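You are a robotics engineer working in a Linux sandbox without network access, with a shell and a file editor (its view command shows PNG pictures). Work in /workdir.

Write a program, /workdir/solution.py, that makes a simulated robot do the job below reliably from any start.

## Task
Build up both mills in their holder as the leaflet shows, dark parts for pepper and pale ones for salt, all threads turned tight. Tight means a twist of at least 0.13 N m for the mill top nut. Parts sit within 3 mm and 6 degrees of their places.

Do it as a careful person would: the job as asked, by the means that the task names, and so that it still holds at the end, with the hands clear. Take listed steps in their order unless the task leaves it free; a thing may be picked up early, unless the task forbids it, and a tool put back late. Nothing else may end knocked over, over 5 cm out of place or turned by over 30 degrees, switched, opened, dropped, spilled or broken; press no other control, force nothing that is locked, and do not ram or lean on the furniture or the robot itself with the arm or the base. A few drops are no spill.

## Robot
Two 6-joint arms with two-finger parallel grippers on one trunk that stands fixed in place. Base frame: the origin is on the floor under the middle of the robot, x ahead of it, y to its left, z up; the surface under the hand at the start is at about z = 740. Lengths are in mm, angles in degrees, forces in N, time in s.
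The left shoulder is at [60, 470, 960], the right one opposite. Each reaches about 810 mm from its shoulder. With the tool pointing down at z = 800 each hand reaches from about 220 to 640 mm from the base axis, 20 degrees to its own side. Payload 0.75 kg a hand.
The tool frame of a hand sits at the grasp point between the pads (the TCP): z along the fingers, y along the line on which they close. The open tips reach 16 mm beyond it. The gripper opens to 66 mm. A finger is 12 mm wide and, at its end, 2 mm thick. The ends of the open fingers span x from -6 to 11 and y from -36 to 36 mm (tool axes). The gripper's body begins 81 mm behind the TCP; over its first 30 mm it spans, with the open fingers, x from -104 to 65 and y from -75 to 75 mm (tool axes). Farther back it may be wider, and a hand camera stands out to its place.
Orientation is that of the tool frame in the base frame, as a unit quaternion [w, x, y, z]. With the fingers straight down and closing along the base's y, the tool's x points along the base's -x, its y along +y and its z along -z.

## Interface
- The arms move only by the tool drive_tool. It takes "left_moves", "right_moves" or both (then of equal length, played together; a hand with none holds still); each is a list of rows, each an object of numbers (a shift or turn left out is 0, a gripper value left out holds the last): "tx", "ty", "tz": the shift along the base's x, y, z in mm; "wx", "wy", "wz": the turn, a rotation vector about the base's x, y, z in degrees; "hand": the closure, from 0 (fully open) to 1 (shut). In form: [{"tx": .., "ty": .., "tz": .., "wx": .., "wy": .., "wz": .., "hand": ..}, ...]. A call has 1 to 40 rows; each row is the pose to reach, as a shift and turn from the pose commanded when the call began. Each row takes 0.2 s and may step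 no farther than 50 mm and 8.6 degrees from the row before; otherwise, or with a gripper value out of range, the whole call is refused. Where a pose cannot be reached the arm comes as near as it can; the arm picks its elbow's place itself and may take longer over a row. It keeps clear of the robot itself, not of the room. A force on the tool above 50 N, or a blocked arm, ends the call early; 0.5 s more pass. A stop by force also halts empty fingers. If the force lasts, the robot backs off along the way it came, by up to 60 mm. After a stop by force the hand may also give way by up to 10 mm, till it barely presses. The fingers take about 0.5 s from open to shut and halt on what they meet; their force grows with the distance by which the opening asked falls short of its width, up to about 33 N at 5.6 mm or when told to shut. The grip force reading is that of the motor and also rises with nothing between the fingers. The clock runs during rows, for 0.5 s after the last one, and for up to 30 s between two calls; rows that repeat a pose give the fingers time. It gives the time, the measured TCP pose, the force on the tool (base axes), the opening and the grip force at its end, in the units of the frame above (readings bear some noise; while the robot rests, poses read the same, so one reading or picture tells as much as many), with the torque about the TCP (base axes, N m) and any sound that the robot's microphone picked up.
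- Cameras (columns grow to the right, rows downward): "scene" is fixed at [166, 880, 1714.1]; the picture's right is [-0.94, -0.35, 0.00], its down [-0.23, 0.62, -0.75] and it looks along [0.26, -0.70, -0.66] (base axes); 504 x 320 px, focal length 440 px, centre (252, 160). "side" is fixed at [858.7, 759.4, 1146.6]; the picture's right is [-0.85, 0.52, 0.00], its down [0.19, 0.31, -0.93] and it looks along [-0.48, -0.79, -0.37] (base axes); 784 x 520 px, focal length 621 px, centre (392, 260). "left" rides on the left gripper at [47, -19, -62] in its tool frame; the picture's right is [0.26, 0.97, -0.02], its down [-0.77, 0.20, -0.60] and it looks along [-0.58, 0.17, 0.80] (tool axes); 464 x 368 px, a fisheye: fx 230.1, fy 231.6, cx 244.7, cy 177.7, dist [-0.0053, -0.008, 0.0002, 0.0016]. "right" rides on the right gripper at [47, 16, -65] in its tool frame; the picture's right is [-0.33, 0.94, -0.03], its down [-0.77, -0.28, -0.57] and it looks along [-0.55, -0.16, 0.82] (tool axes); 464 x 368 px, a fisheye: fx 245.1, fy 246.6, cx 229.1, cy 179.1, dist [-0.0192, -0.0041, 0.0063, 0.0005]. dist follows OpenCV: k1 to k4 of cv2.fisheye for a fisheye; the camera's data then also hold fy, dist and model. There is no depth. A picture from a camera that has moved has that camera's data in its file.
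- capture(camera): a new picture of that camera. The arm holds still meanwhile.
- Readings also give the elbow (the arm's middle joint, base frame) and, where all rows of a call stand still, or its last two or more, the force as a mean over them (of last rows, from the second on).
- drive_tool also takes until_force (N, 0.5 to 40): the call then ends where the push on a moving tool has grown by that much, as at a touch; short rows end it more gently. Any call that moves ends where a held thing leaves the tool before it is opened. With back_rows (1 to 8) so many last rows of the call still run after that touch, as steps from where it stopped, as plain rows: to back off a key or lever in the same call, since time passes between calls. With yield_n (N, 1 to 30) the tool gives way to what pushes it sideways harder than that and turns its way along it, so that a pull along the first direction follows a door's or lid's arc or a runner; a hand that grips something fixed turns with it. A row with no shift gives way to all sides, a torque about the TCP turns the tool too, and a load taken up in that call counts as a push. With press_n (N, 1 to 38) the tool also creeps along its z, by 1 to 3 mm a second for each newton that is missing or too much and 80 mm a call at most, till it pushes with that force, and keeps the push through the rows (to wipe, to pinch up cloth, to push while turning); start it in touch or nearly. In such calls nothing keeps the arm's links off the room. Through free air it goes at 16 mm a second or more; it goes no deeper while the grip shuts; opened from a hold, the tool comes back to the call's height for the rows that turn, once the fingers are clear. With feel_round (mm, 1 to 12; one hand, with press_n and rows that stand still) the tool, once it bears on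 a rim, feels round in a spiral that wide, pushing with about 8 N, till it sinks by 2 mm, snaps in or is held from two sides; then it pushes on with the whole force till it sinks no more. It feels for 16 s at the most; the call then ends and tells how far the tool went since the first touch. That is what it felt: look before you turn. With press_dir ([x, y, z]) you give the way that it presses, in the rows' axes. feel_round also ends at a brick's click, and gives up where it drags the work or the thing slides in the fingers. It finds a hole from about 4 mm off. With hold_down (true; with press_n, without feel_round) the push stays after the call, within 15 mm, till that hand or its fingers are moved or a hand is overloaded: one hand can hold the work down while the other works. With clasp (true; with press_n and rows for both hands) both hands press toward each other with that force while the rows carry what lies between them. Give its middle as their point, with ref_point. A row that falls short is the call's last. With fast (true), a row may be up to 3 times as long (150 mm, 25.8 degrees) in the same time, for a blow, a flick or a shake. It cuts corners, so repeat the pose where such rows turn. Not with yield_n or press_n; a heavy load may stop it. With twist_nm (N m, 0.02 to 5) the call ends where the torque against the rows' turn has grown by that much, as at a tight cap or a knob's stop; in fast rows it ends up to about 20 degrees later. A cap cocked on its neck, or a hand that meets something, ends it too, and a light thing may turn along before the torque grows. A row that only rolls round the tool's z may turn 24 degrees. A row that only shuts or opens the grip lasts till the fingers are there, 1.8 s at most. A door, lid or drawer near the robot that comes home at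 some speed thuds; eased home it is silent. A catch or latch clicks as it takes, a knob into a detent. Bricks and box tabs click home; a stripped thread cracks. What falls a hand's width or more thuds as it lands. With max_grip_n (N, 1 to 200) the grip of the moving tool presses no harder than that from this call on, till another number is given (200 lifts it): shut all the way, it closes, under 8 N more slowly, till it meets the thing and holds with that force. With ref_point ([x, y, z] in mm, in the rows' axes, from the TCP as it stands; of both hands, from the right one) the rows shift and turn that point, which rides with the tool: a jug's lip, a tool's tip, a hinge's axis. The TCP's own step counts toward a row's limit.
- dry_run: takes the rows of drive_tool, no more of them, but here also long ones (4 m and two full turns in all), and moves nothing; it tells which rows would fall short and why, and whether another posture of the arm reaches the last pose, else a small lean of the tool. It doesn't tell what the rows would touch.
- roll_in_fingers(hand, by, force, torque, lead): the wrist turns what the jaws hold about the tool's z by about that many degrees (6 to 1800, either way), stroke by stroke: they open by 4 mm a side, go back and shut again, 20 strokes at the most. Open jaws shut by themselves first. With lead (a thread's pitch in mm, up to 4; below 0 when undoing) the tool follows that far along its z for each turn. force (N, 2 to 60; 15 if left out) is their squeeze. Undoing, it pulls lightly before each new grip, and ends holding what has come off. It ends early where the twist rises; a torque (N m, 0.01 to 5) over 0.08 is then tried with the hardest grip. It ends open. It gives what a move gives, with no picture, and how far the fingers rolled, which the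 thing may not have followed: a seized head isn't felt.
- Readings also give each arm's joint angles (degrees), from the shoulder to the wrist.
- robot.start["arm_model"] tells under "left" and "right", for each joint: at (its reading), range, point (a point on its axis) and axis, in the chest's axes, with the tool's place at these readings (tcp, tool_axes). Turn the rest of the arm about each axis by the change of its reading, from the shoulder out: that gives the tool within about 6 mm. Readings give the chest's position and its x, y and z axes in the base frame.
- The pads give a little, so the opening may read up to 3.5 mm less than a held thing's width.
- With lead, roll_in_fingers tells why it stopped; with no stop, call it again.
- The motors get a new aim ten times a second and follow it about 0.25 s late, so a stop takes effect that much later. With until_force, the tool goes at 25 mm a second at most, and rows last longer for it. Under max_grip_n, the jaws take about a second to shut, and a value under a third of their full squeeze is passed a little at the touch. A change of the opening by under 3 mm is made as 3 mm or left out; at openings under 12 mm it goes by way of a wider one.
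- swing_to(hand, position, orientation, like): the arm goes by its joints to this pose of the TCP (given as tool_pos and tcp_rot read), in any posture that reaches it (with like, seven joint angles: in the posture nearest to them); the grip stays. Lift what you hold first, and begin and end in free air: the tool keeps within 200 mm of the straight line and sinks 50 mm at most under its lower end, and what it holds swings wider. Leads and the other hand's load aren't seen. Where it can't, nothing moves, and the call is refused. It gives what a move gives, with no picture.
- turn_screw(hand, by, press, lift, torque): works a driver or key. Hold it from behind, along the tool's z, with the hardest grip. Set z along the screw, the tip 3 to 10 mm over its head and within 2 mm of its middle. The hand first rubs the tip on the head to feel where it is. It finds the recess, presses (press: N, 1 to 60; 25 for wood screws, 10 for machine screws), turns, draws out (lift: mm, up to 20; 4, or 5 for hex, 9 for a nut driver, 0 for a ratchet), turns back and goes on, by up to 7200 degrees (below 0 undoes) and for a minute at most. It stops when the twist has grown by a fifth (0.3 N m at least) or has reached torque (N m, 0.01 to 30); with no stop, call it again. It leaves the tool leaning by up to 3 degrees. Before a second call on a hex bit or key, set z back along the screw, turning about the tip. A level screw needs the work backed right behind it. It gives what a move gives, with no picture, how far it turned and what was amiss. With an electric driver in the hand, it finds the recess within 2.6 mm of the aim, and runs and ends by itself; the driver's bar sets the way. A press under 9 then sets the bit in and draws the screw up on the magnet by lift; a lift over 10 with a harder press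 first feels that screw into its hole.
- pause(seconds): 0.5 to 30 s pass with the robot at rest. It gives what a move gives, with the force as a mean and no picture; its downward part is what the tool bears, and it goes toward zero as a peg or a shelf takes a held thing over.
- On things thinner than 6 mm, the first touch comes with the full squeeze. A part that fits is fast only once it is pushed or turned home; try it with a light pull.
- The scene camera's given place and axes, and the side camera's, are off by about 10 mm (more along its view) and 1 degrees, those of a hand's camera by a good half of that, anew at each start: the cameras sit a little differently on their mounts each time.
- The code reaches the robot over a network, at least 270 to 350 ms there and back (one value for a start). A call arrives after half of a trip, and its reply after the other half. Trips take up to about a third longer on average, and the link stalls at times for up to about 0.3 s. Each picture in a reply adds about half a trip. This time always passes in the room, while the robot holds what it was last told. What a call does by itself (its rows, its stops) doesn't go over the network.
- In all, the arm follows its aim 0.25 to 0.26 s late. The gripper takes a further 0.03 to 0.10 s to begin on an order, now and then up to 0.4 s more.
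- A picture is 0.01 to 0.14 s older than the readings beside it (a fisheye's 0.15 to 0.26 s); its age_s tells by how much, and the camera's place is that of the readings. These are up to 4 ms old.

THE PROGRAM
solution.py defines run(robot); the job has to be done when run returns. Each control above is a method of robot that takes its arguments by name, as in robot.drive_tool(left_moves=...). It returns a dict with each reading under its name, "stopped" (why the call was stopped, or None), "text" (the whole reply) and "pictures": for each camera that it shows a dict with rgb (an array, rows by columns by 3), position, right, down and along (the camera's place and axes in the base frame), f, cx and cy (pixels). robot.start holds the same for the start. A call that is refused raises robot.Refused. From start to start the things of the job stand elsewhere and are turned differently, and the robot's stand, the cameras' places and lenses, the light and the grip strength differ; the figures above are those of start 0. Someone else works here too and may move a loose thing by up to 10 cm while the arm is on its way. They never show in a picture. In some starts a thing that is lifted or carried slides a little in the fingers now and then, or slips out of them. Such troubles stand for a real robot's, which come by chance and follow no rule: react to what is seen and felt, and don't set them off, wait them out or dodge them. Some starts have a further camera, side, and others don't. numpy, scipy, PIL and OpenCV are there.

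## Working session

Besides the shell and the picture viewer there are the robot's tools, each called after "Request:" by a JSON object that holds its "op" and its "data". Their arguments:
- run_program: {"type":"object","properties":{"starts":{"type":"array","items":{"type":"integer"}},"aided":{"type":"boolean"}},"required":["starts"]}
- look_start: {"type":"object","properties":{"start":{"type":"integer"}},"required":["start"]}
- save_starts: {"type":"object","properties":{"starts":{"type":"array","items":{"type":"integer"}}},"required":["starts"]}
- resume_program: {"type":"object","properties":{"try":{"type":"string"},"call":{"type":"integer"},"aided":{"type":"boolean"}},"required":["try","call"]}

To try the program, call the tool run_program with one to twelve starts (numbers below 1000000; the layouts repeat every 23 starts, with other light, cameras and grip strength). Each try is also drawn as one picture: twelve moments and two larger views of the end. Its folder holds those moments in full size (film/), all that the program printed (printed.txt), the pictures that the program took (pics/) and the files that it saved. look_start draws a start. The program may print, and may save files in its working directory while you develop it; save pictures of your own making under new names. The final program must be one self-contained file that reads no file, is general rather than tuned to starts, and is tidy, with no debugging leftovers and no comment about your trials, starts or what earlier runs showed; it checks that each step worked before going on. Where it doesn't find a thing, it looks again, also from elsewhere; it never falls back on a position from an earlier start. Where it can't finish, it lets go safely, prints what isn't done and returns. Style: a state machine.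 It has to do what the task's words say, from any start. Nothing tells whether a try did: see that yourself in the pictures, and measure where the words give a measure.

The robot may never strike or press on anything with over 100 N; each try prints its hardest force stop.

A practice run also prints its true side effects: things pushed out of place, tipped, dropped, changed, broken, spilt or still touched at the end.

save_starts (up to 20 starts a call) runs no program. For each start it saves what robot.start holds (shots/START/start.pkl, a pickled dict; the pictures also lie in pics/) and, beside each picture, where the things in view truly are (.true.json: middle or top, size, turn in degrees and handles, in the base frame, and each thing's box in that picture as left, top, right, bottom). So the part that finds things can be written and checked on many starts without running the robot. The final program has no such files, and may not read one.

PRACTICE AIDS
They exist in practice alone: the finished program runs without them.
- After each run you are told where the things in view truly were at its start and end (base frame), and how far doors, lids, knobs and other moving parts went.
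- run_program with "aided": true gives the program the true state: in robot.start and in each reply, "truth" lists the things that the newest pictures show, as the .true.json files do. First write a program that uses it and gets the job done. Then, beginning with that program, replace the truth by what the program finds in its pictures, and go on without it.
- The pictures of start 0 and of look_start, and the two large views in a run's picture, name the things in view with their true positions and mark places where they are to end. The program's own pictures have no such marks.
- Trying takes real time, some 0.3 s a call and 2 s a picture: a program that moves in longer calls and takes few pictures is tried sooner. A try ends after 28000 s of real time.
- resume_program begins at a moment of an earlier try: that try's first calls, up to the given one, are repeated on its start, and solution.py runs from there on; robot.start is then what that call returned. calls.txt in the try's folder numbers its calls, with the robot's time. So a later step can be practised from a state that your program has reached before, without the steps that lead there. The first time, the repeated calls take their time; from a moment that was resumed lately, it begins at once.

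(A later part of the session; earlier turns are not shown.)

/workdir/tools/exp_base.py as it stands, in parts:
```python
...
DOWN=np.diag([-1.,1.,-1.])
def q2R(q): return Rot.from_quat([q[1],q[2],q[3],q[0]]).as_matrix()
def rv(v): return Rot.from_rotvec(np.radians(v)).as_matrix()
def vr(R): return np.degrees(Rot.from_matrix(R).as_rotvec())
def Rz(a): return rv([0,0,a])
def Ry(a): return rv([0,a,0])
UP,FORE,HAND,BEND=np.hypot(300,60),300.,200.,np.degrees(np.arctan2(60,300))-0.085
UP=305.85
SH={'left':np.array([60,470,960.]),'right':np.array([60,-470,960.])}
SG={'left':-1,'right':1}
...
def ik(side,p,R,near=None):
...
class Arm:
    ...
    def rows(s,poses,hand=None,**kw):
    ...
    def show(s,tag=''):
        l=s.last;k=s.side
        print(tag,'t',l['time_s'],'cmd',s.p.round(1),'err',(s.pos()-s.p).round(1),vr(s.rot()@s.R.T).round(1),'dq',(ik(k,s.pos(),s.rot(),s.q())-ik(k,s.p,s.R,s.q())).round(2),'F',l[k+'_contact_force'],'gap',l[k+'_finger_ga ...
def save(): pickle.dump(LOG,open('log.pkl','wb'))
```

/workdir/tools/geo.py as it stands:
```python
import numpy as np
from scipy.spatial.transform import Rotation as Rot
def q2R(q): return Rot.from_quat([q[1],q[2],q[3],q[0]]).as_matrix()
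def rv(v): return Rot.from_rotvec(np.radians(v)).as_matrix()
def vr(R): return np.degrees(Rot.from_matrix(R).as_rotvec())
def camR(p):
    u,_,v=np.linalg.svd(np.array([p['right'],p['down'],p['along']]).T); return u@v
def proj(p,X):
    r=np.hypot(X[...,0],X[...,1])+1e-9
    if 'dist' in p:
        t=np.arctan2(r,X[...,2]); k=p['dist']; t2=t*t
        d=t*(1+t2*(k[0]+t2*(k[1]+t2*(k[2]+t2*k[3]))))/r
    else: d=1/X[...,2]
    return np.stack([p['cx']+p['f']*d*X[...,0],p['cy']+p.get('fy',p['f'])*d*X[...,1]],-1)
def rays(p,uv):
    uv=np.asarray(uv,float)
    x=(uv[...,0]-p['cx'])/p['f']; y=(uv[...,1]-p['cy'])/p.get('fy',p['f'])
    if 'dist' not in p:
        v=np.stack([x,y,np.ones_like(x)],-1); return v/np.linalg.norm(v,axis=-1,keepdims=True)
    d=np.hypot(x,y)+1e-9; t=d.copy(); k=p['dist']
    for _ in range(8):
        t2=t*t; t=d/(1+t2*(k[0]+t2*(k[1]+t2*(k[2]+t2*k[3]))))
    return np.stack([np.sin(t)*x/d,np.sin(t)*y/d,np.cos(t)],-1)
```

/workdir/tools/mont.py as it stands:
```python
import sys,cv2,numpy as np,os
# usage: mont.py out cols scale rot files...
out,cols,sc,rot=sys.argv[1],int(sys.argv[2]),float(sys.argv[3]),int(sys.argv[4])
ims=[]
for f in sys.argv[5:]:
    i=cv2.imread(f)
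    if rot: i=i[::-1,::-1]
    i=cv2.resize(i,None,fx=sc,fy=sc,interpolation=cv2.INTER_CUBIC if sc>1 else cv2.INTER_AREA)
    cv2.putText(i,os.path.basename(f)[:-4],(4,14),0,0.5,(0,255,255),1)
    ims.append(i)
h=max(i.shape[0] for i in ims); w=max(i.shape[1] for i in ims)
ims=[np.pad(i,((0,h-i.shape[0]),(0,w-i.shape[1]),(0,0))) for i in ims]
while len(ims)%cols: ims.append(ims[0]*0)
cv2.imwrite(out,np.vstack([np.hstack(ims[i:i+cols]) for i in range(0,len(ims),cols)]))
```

```bash
cd /workdir; python3 - <<'E'
import sys; sys.path.insert(0,'tools')
from exp_base import *
for st in(2,5):
  L=pickle.load(open(f'runs/005_start{st}/log.pkl','rb'))
  for side in('right','left'):
    prev=None;rows=[]
    for e in L:
        if e['side']!=side or 'cp' not in e: continue
        r=e['read']; q0=np.delete(r[side+'_joint angles'],2)
        q=ik(side,np.array(r[side+'_tool_pos']),q2R(r[side+'_tcp_rot']),q0); qc=ik(side,e['cp'],e['cR'],q0)
        if prev is not None:
            qp=ik(side,e['cp']*.9+.1*prev[0],rv(.1*vr(prev[1]@e['cR'].T))@e['cR'],q0)
            rows.append((q,q-qc,(qc-qp)*10))
            if st==2 and side=='right' and len(rows)<20: print(q.round(0),q-qc,((qc-qp)*10).round(0))
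        prev=(e['cp'],e['cR'])
    Q,E,D=map(np.array,zip(*rows))
    print(st,side)
    for j in range(6):
        a=E[D[:,j]>6,j];b=E[D[:,j]<-6,j]
        print('  j',j,'up %.2f+-%.2f  down %.2f+-%.2f'%(a.mean(),a.std(),b.mean(),b.std()))
E
python3 tools/mont.py view/a.png 6 0.7 1 $(ls runs/005_start5/pics/*_right.png | tail -24)
```

```text
[ 39.   8.  93. -11.  89.  24.] [-0.01 -0.7  -0.14  0.64  0.05 -0.32] [ -1.   3.   9. -13.  -3. -14.]
[ 40.  28.  60.  -6. 103. -34.] [-0.4   0.31 -0.45  0.76  0.85  0.06] [  1.  24. -43.   5.  21. -58.]
[14. 20. 84. 11. 84. -2.] [-0.24  0.91  0.24  0.4   0.2  -0.49] [-27.  -4.  18.  16. -18.  28.]
[42. 33. 55. -7. 76. 17.] [-0.   -0.45  0.93  0.77 -0.38 -0.27] [ 23.  30. -52. -24.   6.  12.]
[ 11.  25.  71.  -2.  90. -49.] [-0.37  0.93 -0.73  1.14  1.44 -0.15] [-30.   5.  -3. -12.  17. -63.]
[ 31.  24.  71. -17. 102. -14.] [-0.26 -0.56  0.5   0.98  0.03 -0.57] [ 19.   8. -11. -11.  22.  30.]
[ 18.  33.  59. -11.  81.  -1.] [-0.43 -0.48  1.06  0.39  0.09 -0.87] [-11.  11. -14.   7. -22.  15.]
[38. 33. 52. -6. 93. 20.] [ 0.09 -0.33  1.57  0.33 -0.73 -0.39] [ 19.   8. -21.   6.  16.  21.]
[ 48.  23.  76.   6.  87. -33.] [-0.37  1.49 -0.51  0.74  0.71  0.05] [ 13.  -4.  14.   9.  -0. -52.]
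[ 30.  40.  40.  -4. 113.   3.] [-0.43 -0.11  0.46  0.72 -0.04 -0.25] [-17.  36. -69.  -9.  42.  33.]
[ 26.  -3. 104.   5.  63.  16.] [-0.03  0.41  0.2   0.22 -0.11 -0.55] [ -4. -35.  46.   7. -40.  10.]
[ 22.  31.  53.  -0.  85. -55.] [-0.45  0.46 -0.56  1.41  1.28 -0.62] [ -2.  40. -66.  -8.  27. -70.]
[34. 13. 87. -3. 94. 33.] [-0.16  0.7  -0.08  0.05 -0.29 -0.58] [  8. -16.  29.  17.   9.  82.]
[26.  2. 97.  5. 96. -2.] [-0.33  0.67 -0.5   0.51  0.03 -0.17] [ -9.  -8.   8.   7.   5. -35.]
[ 42.  26.  71. -10. 108. -14.] [-0.17 -0.39  0.31  1.02  0.17  0.09] [ 12.  26. -32. -18.  14. -19.]
[ 45.  41.  52.   1. 113.  16.] [-0.2  -0.35  0.72  0.25 -0.43 -0.33] [  3.  16. -21.  13.   4.  31.]
[ 16.  30.  63.  -9. 112. -67.] [-0.61  1.92 -0.4   1.1   1.12  0.18] [-30.   2. -13. -12.   7. -87.]
[21. 43. 39.  3. 94. 29.] [-0.02 -0.45  1.38  0.25 -0.22 -0.22] [ 12.  14. -22. -13. -26.  99.]
[31. 25. 68.  6. 85. 49.] [-0.03  1.29 -0.05 -0.19 -0.04 -0.28] [ 11. -15.  20.   4.  -5.  21.]
2 right
  j 0 up -0.11+-0.13  down -0.29+-0.24
  j 1 up -0.39+-0.36  down 0.79+-0.26
  j 2 up -0.05+-0.34  down 0.82+-0.68
  j 3 up 0.47+-0.75  down 0.69+-0.43
  j 4 up -0.08+-0.75  down 0.14+-0.47
  j 5 up -0.40+-0.21  down -0.42+-0.73
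2 left
  j 0 up -0.21+-0.31  down -0.31+-0.34
  j 1 up -0.47+-0.55  down 0.80+-0.58
  j 2 up -0.26+-1.10  down 0.44+-0.99
  j 3 up 0.42+-0.78  down 0.66+-0.74
  j 4 up 0.24+-0.75  down 0.90+-1.28
  j 5 up -0.37+-0.72  down -0.24+-0.58
5 right
  j 0 up -0.24+-0.19  down -0.39+-0.16
  j 1 up -0.32+-0.48  down 0.78+-0.16
  j 2 up 0.04+-0.47  down 0.64+-0.96
  j 3 up 0.86+-0.94  down 0.95+-0.38
  j 4 up 0.10+-0.91  down 0.36+-0.60
  j 5 up -0.47+-0.37  down -0.61+-1.09
5 left
  j 0 up -0.27+-0.26  down -0.43+-0.20
  j 1 up -0.48+-0.63  down 0.83+-0.50
  j 2 up -0.20+-0.93  down 0.71+-0.99
  j 3 up 0.73+-0.78  down 0.82+-0.59
  j 4 up 0.38+-0.87  down 0.98+-1.10
  j 5 up -0.55+-0.74  down -0.47+-0.61
```

View /workdir/view/a.png

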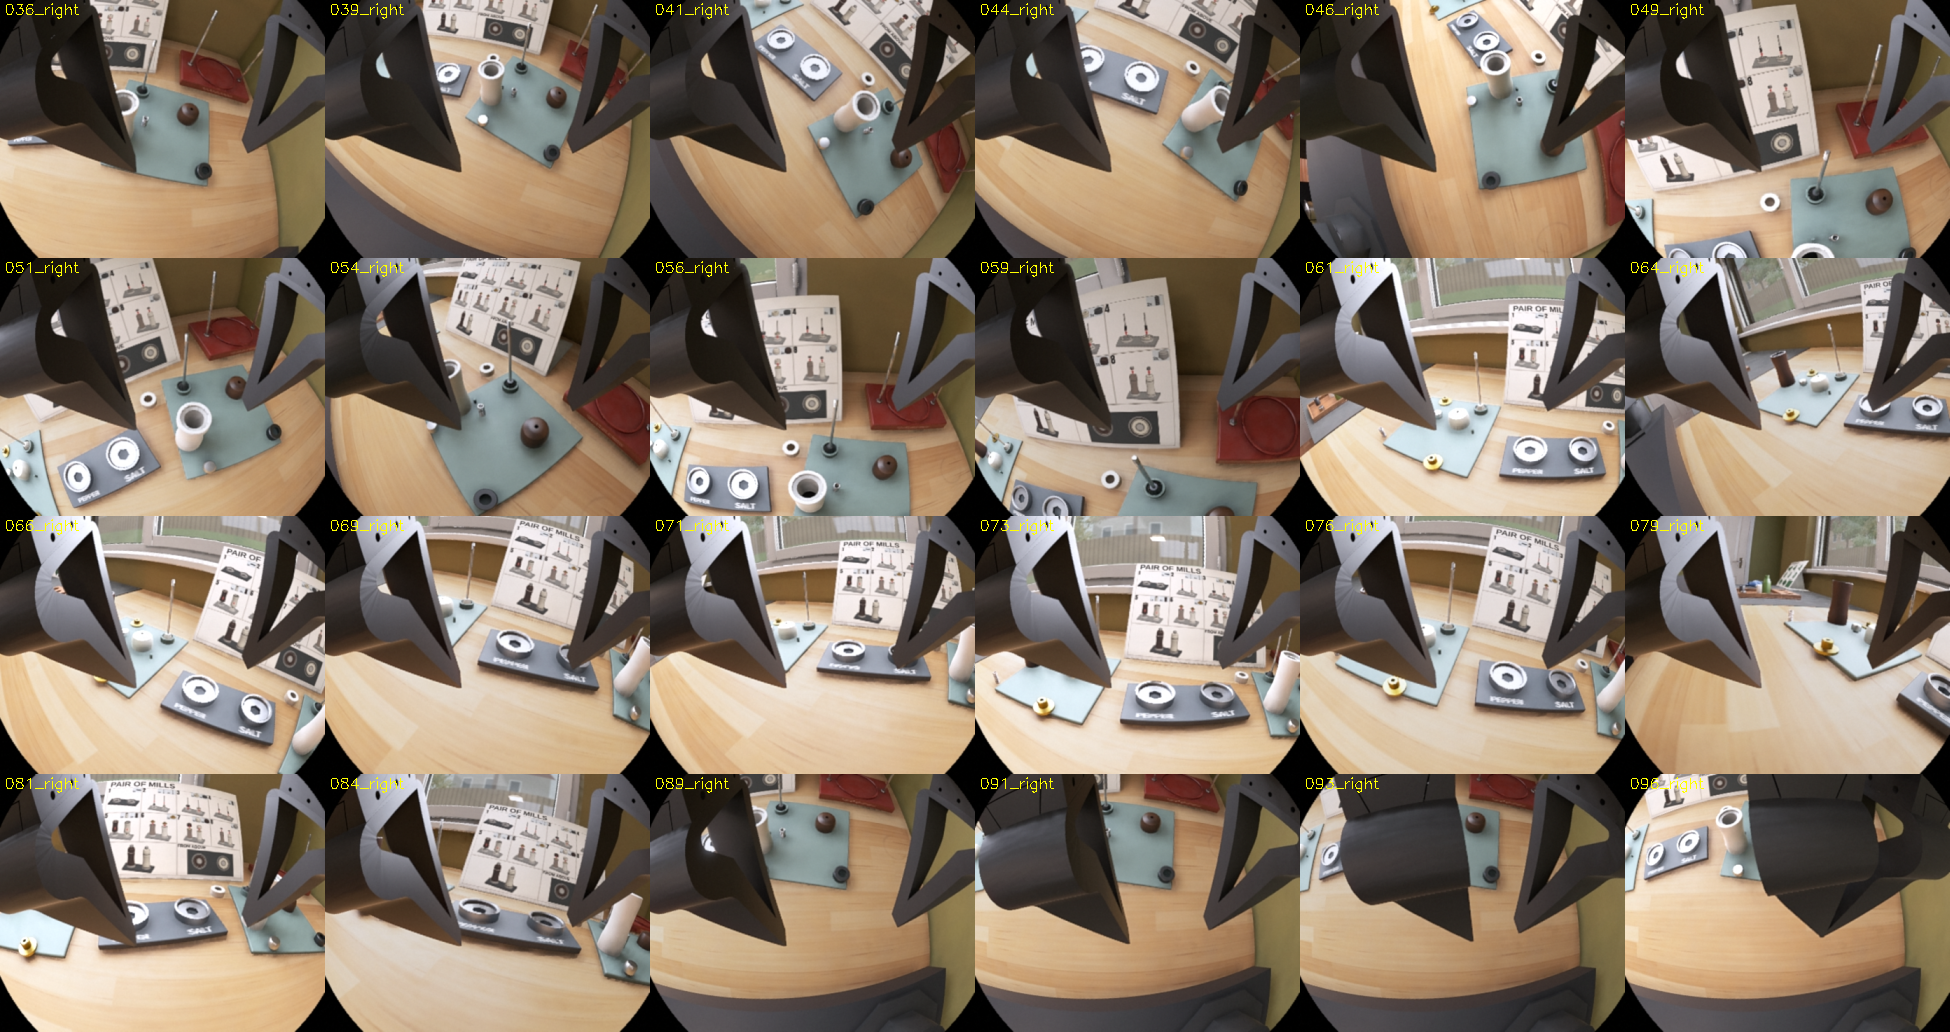

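```bash
cd /workdir; python3 - <<'E'
import sys; sys.path.insert(0,'tools')
from exp_base import *
from scipy.optimize import least_squares
for st in(2,5):
  L=pickle.load(open(f'runs/005_start{st}/log.pkl','rb'))
  for side in('right','left'):
    es=[e for e in L if e['side']==side and 'cp' in e]
    fix=es[0]['cR'].T@DOWN
    def data(d):
        prev=None;rows=[]
        for e in es[:35]:
            r=e['read']; q0=np.delete(r[side+'_joint angles'],2)
            q=ik(side,np.array(r[side+'_tool_pos']),q2R(r[side+'_tcp_rot']),q0); cp=e['cp']+d; cR=e['cR']@fix; qc=ik(side,cp,cR,q0)
            if prev is not None:
                qp=ik(side,cp*.9+.1*prev[0],rv(.1*vr(prev[1]@cR.T))@cR,q0)
                rows.append((q,q-qc,(qc-qp)*10))
            prev=(cp,cR)
        return map(np.array,zip(*rows))
    def res(d):
        Q,E,D=data(d); o=[]
        for j in range(6):
            m=abs(D[:,j])>6 if 0 else M[:,j]
            A=np.c_[np.sign(D[m,j])] if j in(0,) else np.c_[np.sign(D[m,j]),np.ones(m.sum())]
            o+=list(E[m,j]-A@np.linalg.lstsq(A,E[m,j])[0])
        return np.r_[o,d/50]
    M=abs(list(data(np.zeros(3)))[2])>8
    d=least_squares(res,np.zeros(3),loss='soft_l1',f_scale=.1).x
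    Q,E,D=data(d)
    print(st,side,d)
    if st==2 and side=='right':
        for i in range(34): print(Q[i].round(0),E[i],D[i].round(0))
    for j in range(6):
        a=E[D[:,j]>8,j];b=E[D[:,j]<-8,j]
        print('  j',j,'up %.2f+-%.2f  down %.2f+-%.2f'%(a.mean(),a.std(),b.mean(),b.std()))
E
```

```text
2 right [1.06 1.49 3.84]
[ 39.   8.  93. -11.  89.  24.] [ 0.09 -0.29  0.2   0.31  0.24 -0.4 ] [ -1.   3.   9. -13.  -3. -14.]
[ 40.  28.  60.  -6. 103. -34.] [-0.07 -0.01  0.9  -0.13  0.06 -0.04] [  1.  26. -45.   5.  22. -58.]
[14. 20. 84. 11. 84. -2.] [-0.09  1.27  0.42 -0.27  0.33 -0.72] [-27.  -5.  19.  16. -19.  28.]
[42. 33. 55. -7. 76. 17.] [ 0.14 -0.18  1.08  0.24  0.08 -0.3 ] [ 23.  30. -52. -24.   6.  12.]
[ 11.  25.  71.  -2.  90. -49.] [-0.11  0.69  0.43  0.19  0.49 -0.17] [-29.   5.  -4. -12.  19. -63.]
[ 31.  24.  71. -17. 102. -14.] [-0.03 -0.48  1.37  0.26 -0.3  -0.58] [ 19.   8. -11. -11.  22.  31.]
[ 18.  33.  59. -11.  81.  -1.] [-0.28 -0.24  1.4  -0.35  0.23 -0.84] [-11.  10. -13.   6. -22.  15.]
[38. 33. 52. -6. 93. 20.] [ 0.19 -0.06  1.84 -0.08 -0.37 -0.6 ] [ 19.   8. -21.   6.  16.  21.]
[ 48.  23.  76.   6.  87. -33.] [ 0.01  1.37  0.36 -0.18  0.12  0.08] [ 12.  -3.  13.   9.   1. -52.]
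[ 30.  40.  40.  -4. 113.   3.] [-0.27 -0.11  1.33  0.08 -0.18 -0.63] [-17.  37. -70.  -9.  42.  34.]
[ 26.  -3. 104.   5.  63.  16.] [ 0.08  0.74  0.37 -0.3   0.24 -0.6 ] [ -4. -36.  46.   7. -41.  10.]
[ 22.  31.  53.  -0.  85. -55.] [-0.18 -0.23  1.37  0.39 -0.11 -0.58] [ -2.  42. -71.  -8.  31. -70.]
[34. 13. 87. -3. 94. 33.] [-0.16  1.13  0.21 -0.15 -0.06 -0.89] [  8. -16.  29.  16.   9.  83.]
[26.  2. 97.  5. 96. -2.] [-0.08  0.92  0.01 -0.14 -0.08 -0.4 ] [ -9.  -8.   7.   8.   6. -35.]
[ 42.  26.  71. -10. 108. -14.] [ 0.11 -0.32  1.18  0.32 -0.2  -0.04] [ 12.  26. -33. -18.  14. -19.]
[ 45.  41.  52.   1. 113.  16.] [-0.06 -0.02  1.1  -0.2  -0.28 -0.73] [  3.  16. -21.  13.   4.  31.]
[ 16.  30.  63.  -9. 112. -67.] [-0.38  1.32  1.33  0.31 -0.32 -0.07] [-29.   3. -15. -13.   9. -87.]
[21. 43. 39.  3. 94. 29.] [-0.02  0.04  1.14 -0.01  0.46 -0.61] [ 13.  13. -20. -14. -28.  99.]
[31. 25. 68.  6. 85. 49.] [-0.15  1.69  0.01 -0.11  0.48 -0.8 ] [ 11. -15.  20.   4.  -4.  21.]
[  3.  12.  96.  11.  70. -52.] [-0.2   1.25  0.15 -0.03  0.5  -0.45] [ -33.   -0.   10.    7.   -5. -106.]
[26. 17. 77. -3. 74. 22.] [-0.13 -0.42  1.51  0.34 -0.31 -0.8 ] [ 21.  18. -37. -17.  19.  71.]
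[10. 40. 46. 13. 83. -5.] [-0.25  0.13  0.8  -0.38  0.16 -0.37] [-13.  33. -51.  15.  22. -20.]
[ 61.  27.  76. -10.  51.  34.] [ 0.1  -0.27  1.39  0.07  0.07 -0.42] [ 50.  26. -34. -36.   5.  49.]
[ 55.  12. 111.  24.  26.  -9.] [ 0.26  1.05  0.67 -0.27 -0.07 -0.16] [ -8. -11.  28.  58. -14. -72.]
[ 59.  29.  77. -11.  58.  22.] [-0.02 -0.15  1.35  0.08 -0.29 -0.2 ] [  3.  23. -42. -18.  38.   9.]
[ 64.  36.  76. -17.  61.  45.] [ 0.01 -0.37  1.51  0.14 -0.5  -0.58] [ 5.  9. -3. -3.  5. 22.]
[ 64.  18. 106. -20.  33.  49.] [ 0.11  1.31 -0.24  0.25  0.8  -0.42] [ -1. -17.  27.  -4. -27.   4.]
[ 66.  30.  86. -35.  50.  67.] [-0.23 -0.35  1.21  0.5  -0.06 -0.97] [  1.  16. -26.  -9.  20.  11.]
[ 63.  50.  43. -14.  80.  42.] [ 0.16  0.1   1.1  -0.21 -0.22 -0.4 ] [ -2.  31. -64.  14.  44. -19.]
[ 62.  39.  87.  -3.  22. -10.] [ 0.15  1.53  0.34 -0.22  0.56  0.03] [ -5.   2.  23.  51. -46. -97.]
[ 61.  33.  78. -19.  66.  67.] [ 0.21  1.27  1.14 -0.28  0.03 -0.49] [ -8.   2. -20.  12.  48.  49.]
[ 67.  34.  93. -43.  48.  75.] [ 0.02  0.21 -0.1   0.26  0.49 -0.57] [  5.   5.  14. -31. -14.  16.]
[ 64.  22.  76. -19.  75.  67.] [ 0.26  1.68  0.87 -0.09 -0.09 -0.33] [ -3.  -5. -29.  17.  33.   2.]
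[ 23.   1. 104.  10.  98.  23.] [-0.12  0.73  0.17 -0.3  -0.07 -0.45] [-48.  -0.  12.   3.  37. -46.]
  j 0 up 0.01+-0.12  down -0.20+-0.10
  j 1 up -0.15+-0.17  down 1.14+-0.30
  j 2 up 0.21+-0.24  down 1.23+-0.24
  j 3 up -0.22+-0.08  down 0.24+-0.14
  j 4 up -0.11+-0.21  down 0.38+-0.24
  j 5 up -0.63+-0.19  down -0.25+-0.21
2 left [0.82 0.87 6.45]
  j 0 up 0.14+-0.14  down 0.09+-0.34
  j 1 up 0.04+-0.20  down 1.24+-0.37
  j 2 up 0.08+-0.44  down 0.82+-0.51
  j 3 up -0.10+-0.23  down 0.27+-0.33
  j 4 up -0.24+-0.26  down 0.20+-0.55
  j 5 up -0.28+-0.31  down -0.02+-0.36
5 right [ 1.7  -0.09  2.75]
  j 0 up 0.14+-0.16  down 0.01+-0.14
  j 1 up -0.16+-0.23  down 1.12+-0.19
  j 2 up 0.20+-0.24  down 0.93+-0.47
  j 3 up -0.02+-0.19  down 0.38+-0.14
  j 4 up 0.13+-0.25  down 0.56+-0.33
  j 5 up -0.29+-0.17  down -0.04+-0.22
5 left [-0.48  1.26  7.35]
  j 0 up 0.02+-0.13  down 0.04+-0.22
  j 1 up 0.34+-0.30  down 1.57+-0.35
  j 2 up -0.09+-0.29  down 0.74+-0.48
  j 3 up 0.15+-0.30  down 0.36+-0.20
  j 4 up -0.11+-0.35  down 0.21+-0.29
  j 5 up -0.39+-0.32  down -0.14+-0.38
```

```bash
cd /workdir; cat > tools/sfm.py <<'E'
import sys; sys.path.insert(0,'/workdir/tools')
from exp_base import *
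from geo import camR,proj,rays
import cv2
from scipy.optimize import least_squares
import scipy.sparse as sp, scipy.sparse.linalg as spl
def feats(p,R,c,z0,fm,res=1.0):
    xs=np.arange(170,900,res); ys=np.arange(-650,650,res)
    G=np.stack(np.broadcast_arrays(xs[:,None],ys[None],z0),-1).astype(np.float32)
    X=(G-c.astype(np.float32))@R.astype(np.float32); uv=proj(p,X).astype(np.float32)-.5
    g=np.log(p['rgb'].astype(np.float32)@np.float32([.2,.35,.45])+10)
    w=cv2.remap(g,uv,None,cv2.INTER_CUBIC)
    m=cv2.remap(fm,uv,None,cv2.INTER_NEAREST)&(np.linalg.norm(X,axis=-1)<2.0*(c[2]-z0))
    mf=m.astype(np.float32)
    w=w-cv2.GaussianBlur(w*mf,(0,0),12)/(cv2.GaussianBlur(mf,(0,0),12)+1e-4)
    w=(128+100*np.arcsinh(w/0.03)/3*mf).clip(0,255).astype(np.uint8)
    S=cv2.SIFT_create(1500,contrastThreshold=0.02,edgeThreshold=8)
    k=S.detect(w,cv2.erode(m,np.ones((13,13))))
    k=list({(round(a.pt[0],1),round(a.pt[1],1)):a for a in k if a.size<12}.values())
    for a in k: a.angle=0
    k,d=S.compute(w,k)
    P=np.array([[170+a.pt[1]*res,-650+a.pt[0]*res,z0] for a in k])
    v=(P-c)@R
    return P,v/np.linalg.norm(v,axis=1,keepdims=True),d,w
def tracks(F,gate):
    par={}
    def find(a):
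        while par.setdefault(a,a)!=a: par[a]=par[par[a]]; a=par[a]
        return a
    for i in range(len(F)):
        for j in range(i):
            a,b=F[i],F[j]
            D=(a[2]**2).sum(1)[:,None]+(b[2]**2).sum(1)[None]-2*a[2]@b[2].T
            far=np.hypot(a[0][:,None,0]-b[0][None,:,0],a[0][:,None,1]-b[0][None,:,1])>gate
            D[far]=2e5
            o=np.argpartition(D,1,axis=1)[:,:2]; r=np.arange(len(D)); ok=(D[r,o[:,0]]<.5*D[r,o[:,1]])&(D[r,o[:,0]]<7e4)&(D.argmin(0)[o[:,0]]==r)
            if ok.sum()<12: continue
            ia,ib=r[ok],o[ok,0]
            H,inl=cv2.findHomography(a[0][ia,:2],b[0][ib,:2],cv2.RANSAC,1.5)
            if H is None or inl.sum()<10: continue
            for x,y in zip(ia[inl[:,0]>0],ib[inl[:,0]>0]): par[find((i,x))]=find((j,y))
    T={}
    for a in list(par): T.setdefault(find(a),[]).append(a)
    return [t for t in T.values() if len({a[0] for a in t})==len(t)]
def skew(v):
    o=np.zeros(v.shape+(3,)); o[...,0,1]=-v[...,2];o[...,0,2]=v[...,1];o[...,1,2]=-v[...,0]; return o-o.swapaxes(-1,-2)
def ba(F,T,Rs,cs,R0,c0,z0):
    ci=np.array([a[0] for t in T for a in t]); pi=np.array([k for k,t in enumerate(T) for a in t]); v=np.array([F[a[0]][1][a[1]] for t in T for a in t])
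    P=np.array([np.mean([F[a[0]][0][a[1]] for a in t],0) for t in T]); n=len(F); m=len(ci)
    Rs=Rs.copy();cs=cs.copy()
    for it in range(25):
        d=P[pi]-cs[ci]; l=np.linalg.norm(d,axis=1,keepdims=True); u=d/l; w=np.einsum('nij,nj->ni',Rs[ci],v)
        r=(u-w)*245/.4; e=np.linalg.norm(r,axis=1); sc=max(1.5,50*.6**it); W=1/np.sqrt(1+(e/sc)**2)
        Jp=(np.eye(3)-u[:,:,None]*u[:,None])/l[:,:,None]
        J=np.concatenate([skew(w),-Jp,Jp],2)*(245/.4*W)[:,None,None]
        cols=np.concatenate([6*ci[:,None]+np.arange(6),6*n+3*pi[:,None]+np.arange(3)],1)
        A=sp.csr_matrix((J.ravel(),(np.repeat(np.arange(3*m),9),np.repeat(cols[:,None],3,1).ravel())),shape=(3*m,6*n+3*len(P)))
        dz=P[:,2]-z0
        pw=np.r_[np.tile([1/.1]*3+[1/15]*3,n),np.c_[0*dz+1e-3,0*dz+1e-3,2/np.sqrt(1+(dz/.7)**2)].ravel()]
        pr=np.r_[np.c_[Rot.from_matrix(Rs@R0.swapaxes(1,2)).as_rotvec(),cs-c0].ravel(),np.c_[0*dz,0*dz,dz].ravel()]
        x=spl.spsolve((A.T@A+sp.diags(pw**2)).tocsc(),-A.T@(r*W[:,None]).ravel()-pw**2*pr,permc_spec='MMD_AT_PLUS_A')
        xc=x[:6*n].reshape(n,6); Rs=Rot.from_rotvec(xc[:,:3]).as_matrix()@Rs; cs=cs+xc[:,3:]; P=P+x[6*n:].reshape(-1,3)
    print('tracks',len(T),'obs',m,'med px',np.median(e)*.4,np.bincount(ci[e<3],minlength=n))
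    return Rs,cs,P,np.bincount(ci[e<3],minlength=n)
if __name__=='__main__':
    run=sys.argv[1]
    L=[e for e in pickle.load(open(f'{run}/log.pkl','rb')) if 'pic' in e and e['read'][e['side']+'_finger_gap']>60]
    z0=[t for e in L for t in e['truth'] if t['name']=='mill holder'][0]['foot_top_z'][0]
    fm={}
    for side in('left','right'):
        a=np.array([e['pic']['rgb'][...,0].astype(int)-e['pic']['rgb'][...,2] for e in L if e['side']==side])
        if len(a): fm[side]=cv2.erode((np.percentile(a,90,axis=0)>35).astype(np.uint8),np.ones((5,5)))
    R0=np.array([camR(e['pic']) for e in L]); c0=np.array([e['pic']['position'] for e in L]); Rs,cs=R0,c0
    for gate in(90,25):
        F=[feats(e['pic'],R,c,z0,fm[e['side']]) for e,R,c in zip(L,Rs,cs)]
        Rs,cs,P,cnt=ba(F,tracks(F,gate),Rs,cs,R0,c0,z0)
    cv2.imwrite('/workdir/view/a.png',np.vstack([F[3][3],F[36%len(F)][3]]))
    pickle.dump((L,Rs,cs,cnt,z0),open(f'{run}/sfm.pkl','wb'))
E
export OMP_NUM_THREADS=1; (time python3 tools/sfm.py runs/005_start2 &  python3 tools/sfm.py runs/005_start5; wait)
```

```text
tracks 2085 obs 5902 med px 0.30071921283132685 [129 104 136  96  61 172  45 208 108 209 162  70 103  99 163  94 140 138 158  26 191  39 115  91 117 118 103  91 120  34 105  37  96  46  56  62  75  89  27  55  29  89  50  91  68  50  97  93  47
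  65  38  55  54  76  64  56  10   0   0   0  29  14  64  13   8  13]
tracks 2831 obs 8194 med px 0.31766886830630386 [163 163 183 118  76 190  47 211 163 247 188  57 157 132 205 147 192 132 167  66 197  65 133 126 161 141 148  91 161  48 146  63 134  52 110  73 128  94  32  72  70 103  93 126  91  90 100 153  93
  86  89  83  80 126  72  99  13   9  31  13  49  44  83  17  12  28]
tracks 1670 obs 4746 med px 0.32425164110740284 [ 88 104  94  88  53 120  34 145  92 150 117  54  59  84 146 114 100  90 109  29 115  44  88  53  85  84  57  68  66  10  48   0  48  49  50  43  74  90  24  39  53 108  66  73  55  82  62  91  21
  56  49  39  58  81  58  68   0   0  11   0  29  16  47   0   0  44]
tracks 2614 obs 7495 med px 0.33979105010897254 [127 157 142 106  53 161  58 185 139 181 178  45  89 138 218 204 149 140 137  53 185  60 124  89 118 121 103 106 117  17  80  31  89  80  76  70 115 114  38  50  87 145  96 108  76 128 103 126  68
 106  77  72  85 119  86  87  28  17  17  16  52  56  82  20  12  83]
real	2m48.642s
user	2m39.587s
sys	0m7.935s
```

View /workdir/view/a.png

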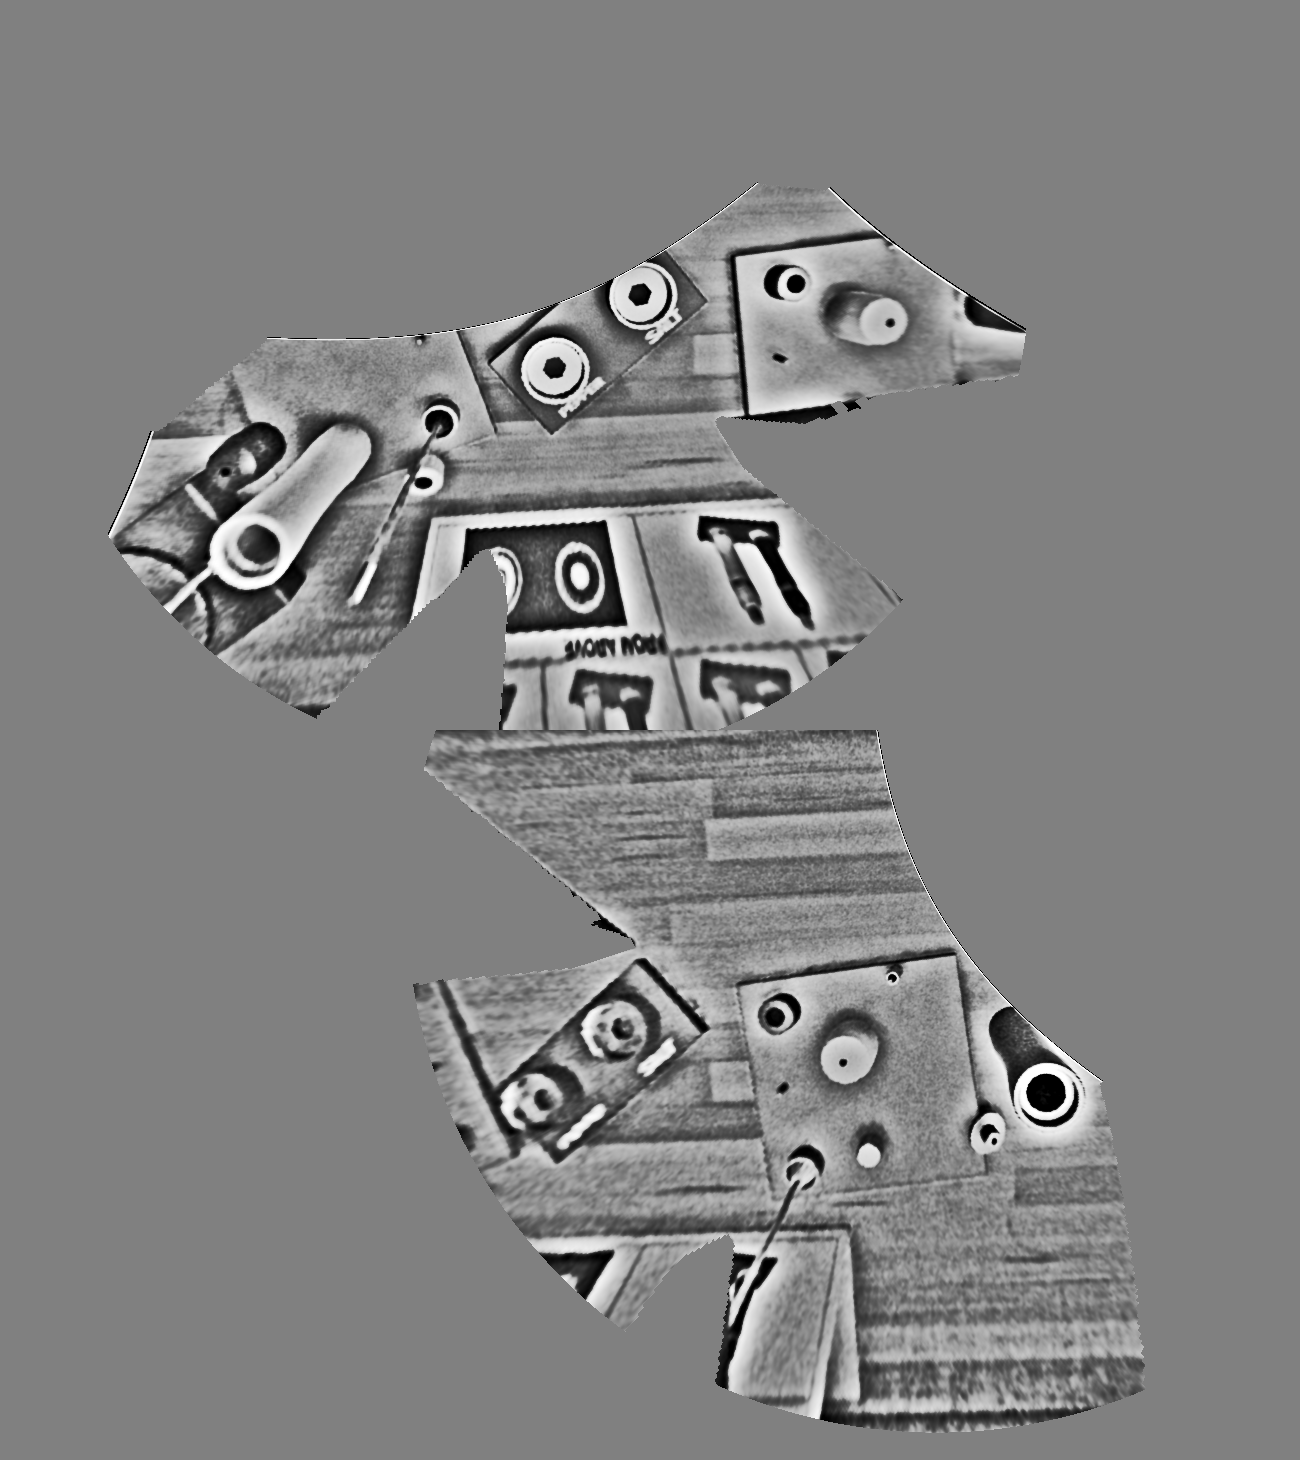

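```bash
cd /workdir; cat > tools/errmodel.py <<'E'
import sys; sys.path.insert(0,'/workdir/tools')
from exp_base import *
from geo import camR
from scipy.optimize import least_squares
def chain(side,q):
    s=SG[side]; A=Rz(s*q[0]); B=A@Ry(q[1]+q[2]); C=B@Rz(s*q[3]); R=C@Ry(q[4])@Rz(s*q[5])
    e=SH[side]+UP*(A@Ry(q[1]+BEND))[:,2]; w=e+FORE*B[:,2]; p=w+HAND*R[:,2]
    ax=np.array([[0,0,s],A[:,1],A[:,1],s*B[:,2],C[:,1],s*R[:,2]]); pt=np.array([SH[side],SH[side],e,w,w,w])
    ms=[(0.8,.3*SH[side]+.7*e,1),(0.75,.5*(e+w),3),(0.75,w+100*R[:,2]-8*R[:,0],5)]
    tau=np.array([sum(ax[j]@np.cross((c-pt[j])/1000,[0,0,-9.8*m]) for m,c,k in ms if k>=j) for j in range(6)])
    return ax,pt,p,R,tau
if __name__=='__main__':
 for st in(2,5):
  L,Rs,cs,cnt,z0=pickle.load(open(f'runs/005_start{st}/sfm.pkl','rb'))
  for side in('right','left'):
    I=[i for i,e in enumerate(L) if e['side']==side and cnt[i]>40]
    Q=[ik(side,np.array(L[i]['read'][side+'_tool_pos']),q2R(L[i]['read'][side+'_tcp_rot'])) for i in I]
    C=[chain(side,q) for q in Q]
    y=np.array([np.r_[vr(Rs[i]@camR(L[i]['pic']).T),cs[i]-L[i]['pic']['position']] for i in I])
    fr=[]
    for i,(ax,pt,p,R,tau) in zip(I,C):
        r=L[i]['read']; fr.append([ax[j]@(np.cross((p-pt[j])/1000,r[side+'_contact_force'])+r[side+'_moment']) for j in range(6)])
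    def cols(k,names):
        ax,pt,p,R,tau=C[k]; c=L[I[k]]['pic']['position']; o=[]
        tw=lambda a,o_:np.r_[a,np.radians(np.cross(a,c-o_))]
        if 'X' in names: o+=[tw(R[:,j],p) for j in range(3)]+[np.r_[0,0,0,R[:,j]] for j in range(3)]
        if 'G' in names: o+=[np.r_[0,0,0,e] for e in np.eye(3)]+[tw(np.array([0,0,1.]),np.array([500,0,0])),np.r_[0,0,0,(c-[500,0,z0])/100]]
        if 'W' in names: o+=[tw(e,p) for e in np.eye(3)]
        if 'O' in names: o+=[tw(ax[j],pt[j]) for j in(1,2,3,4)]
        if 'C' in names: o+=[tw(ax[j],pt[j])*tau[j] for j in(1,2,3,4)]
        if 'B' in names: o+=[tw(ax[j],pt[j])*np.tanh(tau[j]/.03) for j in(3,4)]
        if 'S' in names: o+=[tw(ax[j],pt[j])*(Q[k][j]-np.mean(Q,0)[j])/100 for j in range(6)]
        if 'F' in names: o+=[tw(ax[j],pt[j])*fr[k][j] for j in range(6)]
        return np.array(o).T
    print(st,side,len(I))
    for names in('XG','XGW','XGO','XGOC','XGOCB','XGOCS','XGOCF','XGOCBSF'):
        A=np.array([cols(k,names) for k in range(len(I))]); w=np.array([4,4,4,1,1,1.])
        x=np.linalg.lstsq(np.vstack([(A*w[:,None]).reshape(-1,A.shape[2]),np.eye(A.shape[2])*.05]),np.r_[(y*w).ravel(),np.zeros(A.shape[2])])[0]
        r=y-A@x; print('  ',names,r.std(0),x.round(1) if names in('XG','XGOC','XGOCBSF') else '')
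E
python3 tools/errmodel.py
```

```text
2 right 31
   XG [1.1  0.5  0.76 2.33 2.24 2.76] [-1.5  2.2 -3.2  3.2  2.5 -8.3  1.5 -1.1 -4.7 -1.3 -2.6]
   XGW [0.21 0.41 0.33 2.21 2.4  2.67] 
   XGO [0.66 0.29 0.18 1.29 1.53 1.88] 
   XGOC [0.56 0.31 0.16 1.41 1.54 1.78] [-0.1  0.8 -3.7  0.6  0.5 -4.4  0.8 -7.3 20.6 -1.7 -2.9  2.8 -1.3  1.9 -1.4 -0.1  0.6  2.  -0.9]
   XGOCB [0.56 0.32 0.15 1.4  1.54 1.78] 
   XGOCS [0.5  0.27 0.24 1.45 1.48 1.66] 
   XGOCF [0.55 0.31 0.16 1.42 1.54 1.73] 
   XGOCBSF [0.5  0.26 0.23 1.44 1.48 1.53] [-0.1  0.6 -3.8  0.4  0.5 -6.   3.1 -5.5 19.1 -1.7 -2.6  0.5  2.5  1.8 -1.8  0.2 -0.3  5.5  1.6 -0.1 -0.1  0.  -3.6 -1.6  3.4  1.5  0.3  0.   0.1 -0.   0.  -0.1  1.3]
2 left 26
   XG [1.16 0.27 0.4  1.54 1.22 1.72] [ 1.3  2.3 -1.4  8.2 -4.1 -2.6 -0.7  1.3 -1.2 -0.8 -3.5]
   XGW [0.21 0.18 0.15 1.5  1.3  1.97] 
   XGO [0.57 0.22 0.11 1.14 1.09 1.03] 
   XGOC [0.51 0.24 0.1  1.13 1.22 0.95] [ 0.6  0.7 -1.3  5.6 -3.3 -1.   2.5  0.6  8.1 -0.9 -3.   0.3  1.3  1.   0.5  0.1 -0.1  1.  -0.7]
   XGOCB [0.5  0.24 0.1  1.12 1.25 0.94] 
   XGOCS [0.47 0.25 0.14 1.07 1.18 0.89] 
   XGOCF [0.49 0.27 0.09 1.08 1.2  0.89] 
   XGOCBSF [0.44 0.24 0.14 1.08 1.15 0.81] [ 0.5  0.6 -1.3  5.7 -3.2  0.4  1.6  2.1 12.4 -0.9 -3.5  4.7 -1.   1.   0.5 -0.6  0.5  4.5 -0.8  0.2  0.1  0.2  7.   1.   6.4  0.9  0.1  0.  -0.1 -0.   1.1 -0.   2.3]
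5 right 33
   XG [0.89 1.78 0.85 3.97 2.13 2.63] [ 1.3  2.6 -1.8 -2.1  3.6 -5.2 -6.2 -2.5 -3.1  0.5 -1.9]
   XGW [0.61 1.38 0.56 3.95 2.22 2.82] 
   XGO [0.76 0.74 0.19 3.78 2.23 2.1 ] 
   XGOC [0.68 0.75 0.17 3.82 2.15 2.09] [ -0.6   0.5  -1.1  -6.3   5.1  -3.9 -11.4   1.3  11.6   0.8  -1.8   2.3  -2.5  -2.2   1.1  -0.1   0.8   1.6  -1.1]
   XGOCB [0.68 0.74 0.17 3.84 2.14 2.09] 
   XGOCS [0.65 0.73 0.2  3.86 2.09 1.86] 
   XGOCF [0.68 0.74 0.17 3.83 2.13 2.03] 
   XGOCBSF [0.64 0.75 0.2  3.8  2.08 1.75] [-0.5  0.3 -1.1 -6.3  5.  -5.4 -8.2  4.   8.3  0.8 -1.5 -0.4  1.7 -2.2  1.   0.2 -0.3  4.4  0.3 -0.1  0.1  0.4 -3.3 -1.8  2.4  1.2  0.3  0.1  0.  -0.  -0.3 -0.   0.2]
5 left 25
   XG [1.44 0.59 0.77 1.8  1.54 1.93] [ 2.1  1.5  1.9 -0.4  0.3 -2.9 -4.1 -3.2 -3.3  0.1 -1.8]
   XGW [0.46 0.4  0.31 1.49 1.39 2.16] 
   XGO [0.3  0.31 0.15 1.55 1.26 1.02] 
   XGOC [0.28 0.31 0.16 1.55 1.21 1.02] [ 0.5 -0.1  2.2 -3.1  1.8 -1.6 -0.7 -0.4  3.5  0.1 -1.2  1.3 -1.   2.2  1.2 -0.   0.3  0.3 -0.9]
   XGOCB [0.28 0.31 0.15 1.54 1.22 1.01] 
   XGOCS [0.27 0.3  0.17 1.57 1.24 0.99] 
   XGOCF [0.27 0.3  0.18 1.51 1.14 0.95] 
   XGOCBSF [0.25 0.29 0.19 1.53 1.17 0.94] [ 0.4 -0.1  2.2 -3.   2.  -2.  -1.6  0.3  4.8  0.1 -1.4  1.8 -0.7  2.2  1.1 -0.1  0.1  1.1 -0.5  0.1  0.  -0.1  0.6  0.1  1.6  0.6 -0.1  0.1  0.  -0.   0.3 -0.   1.1]
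```

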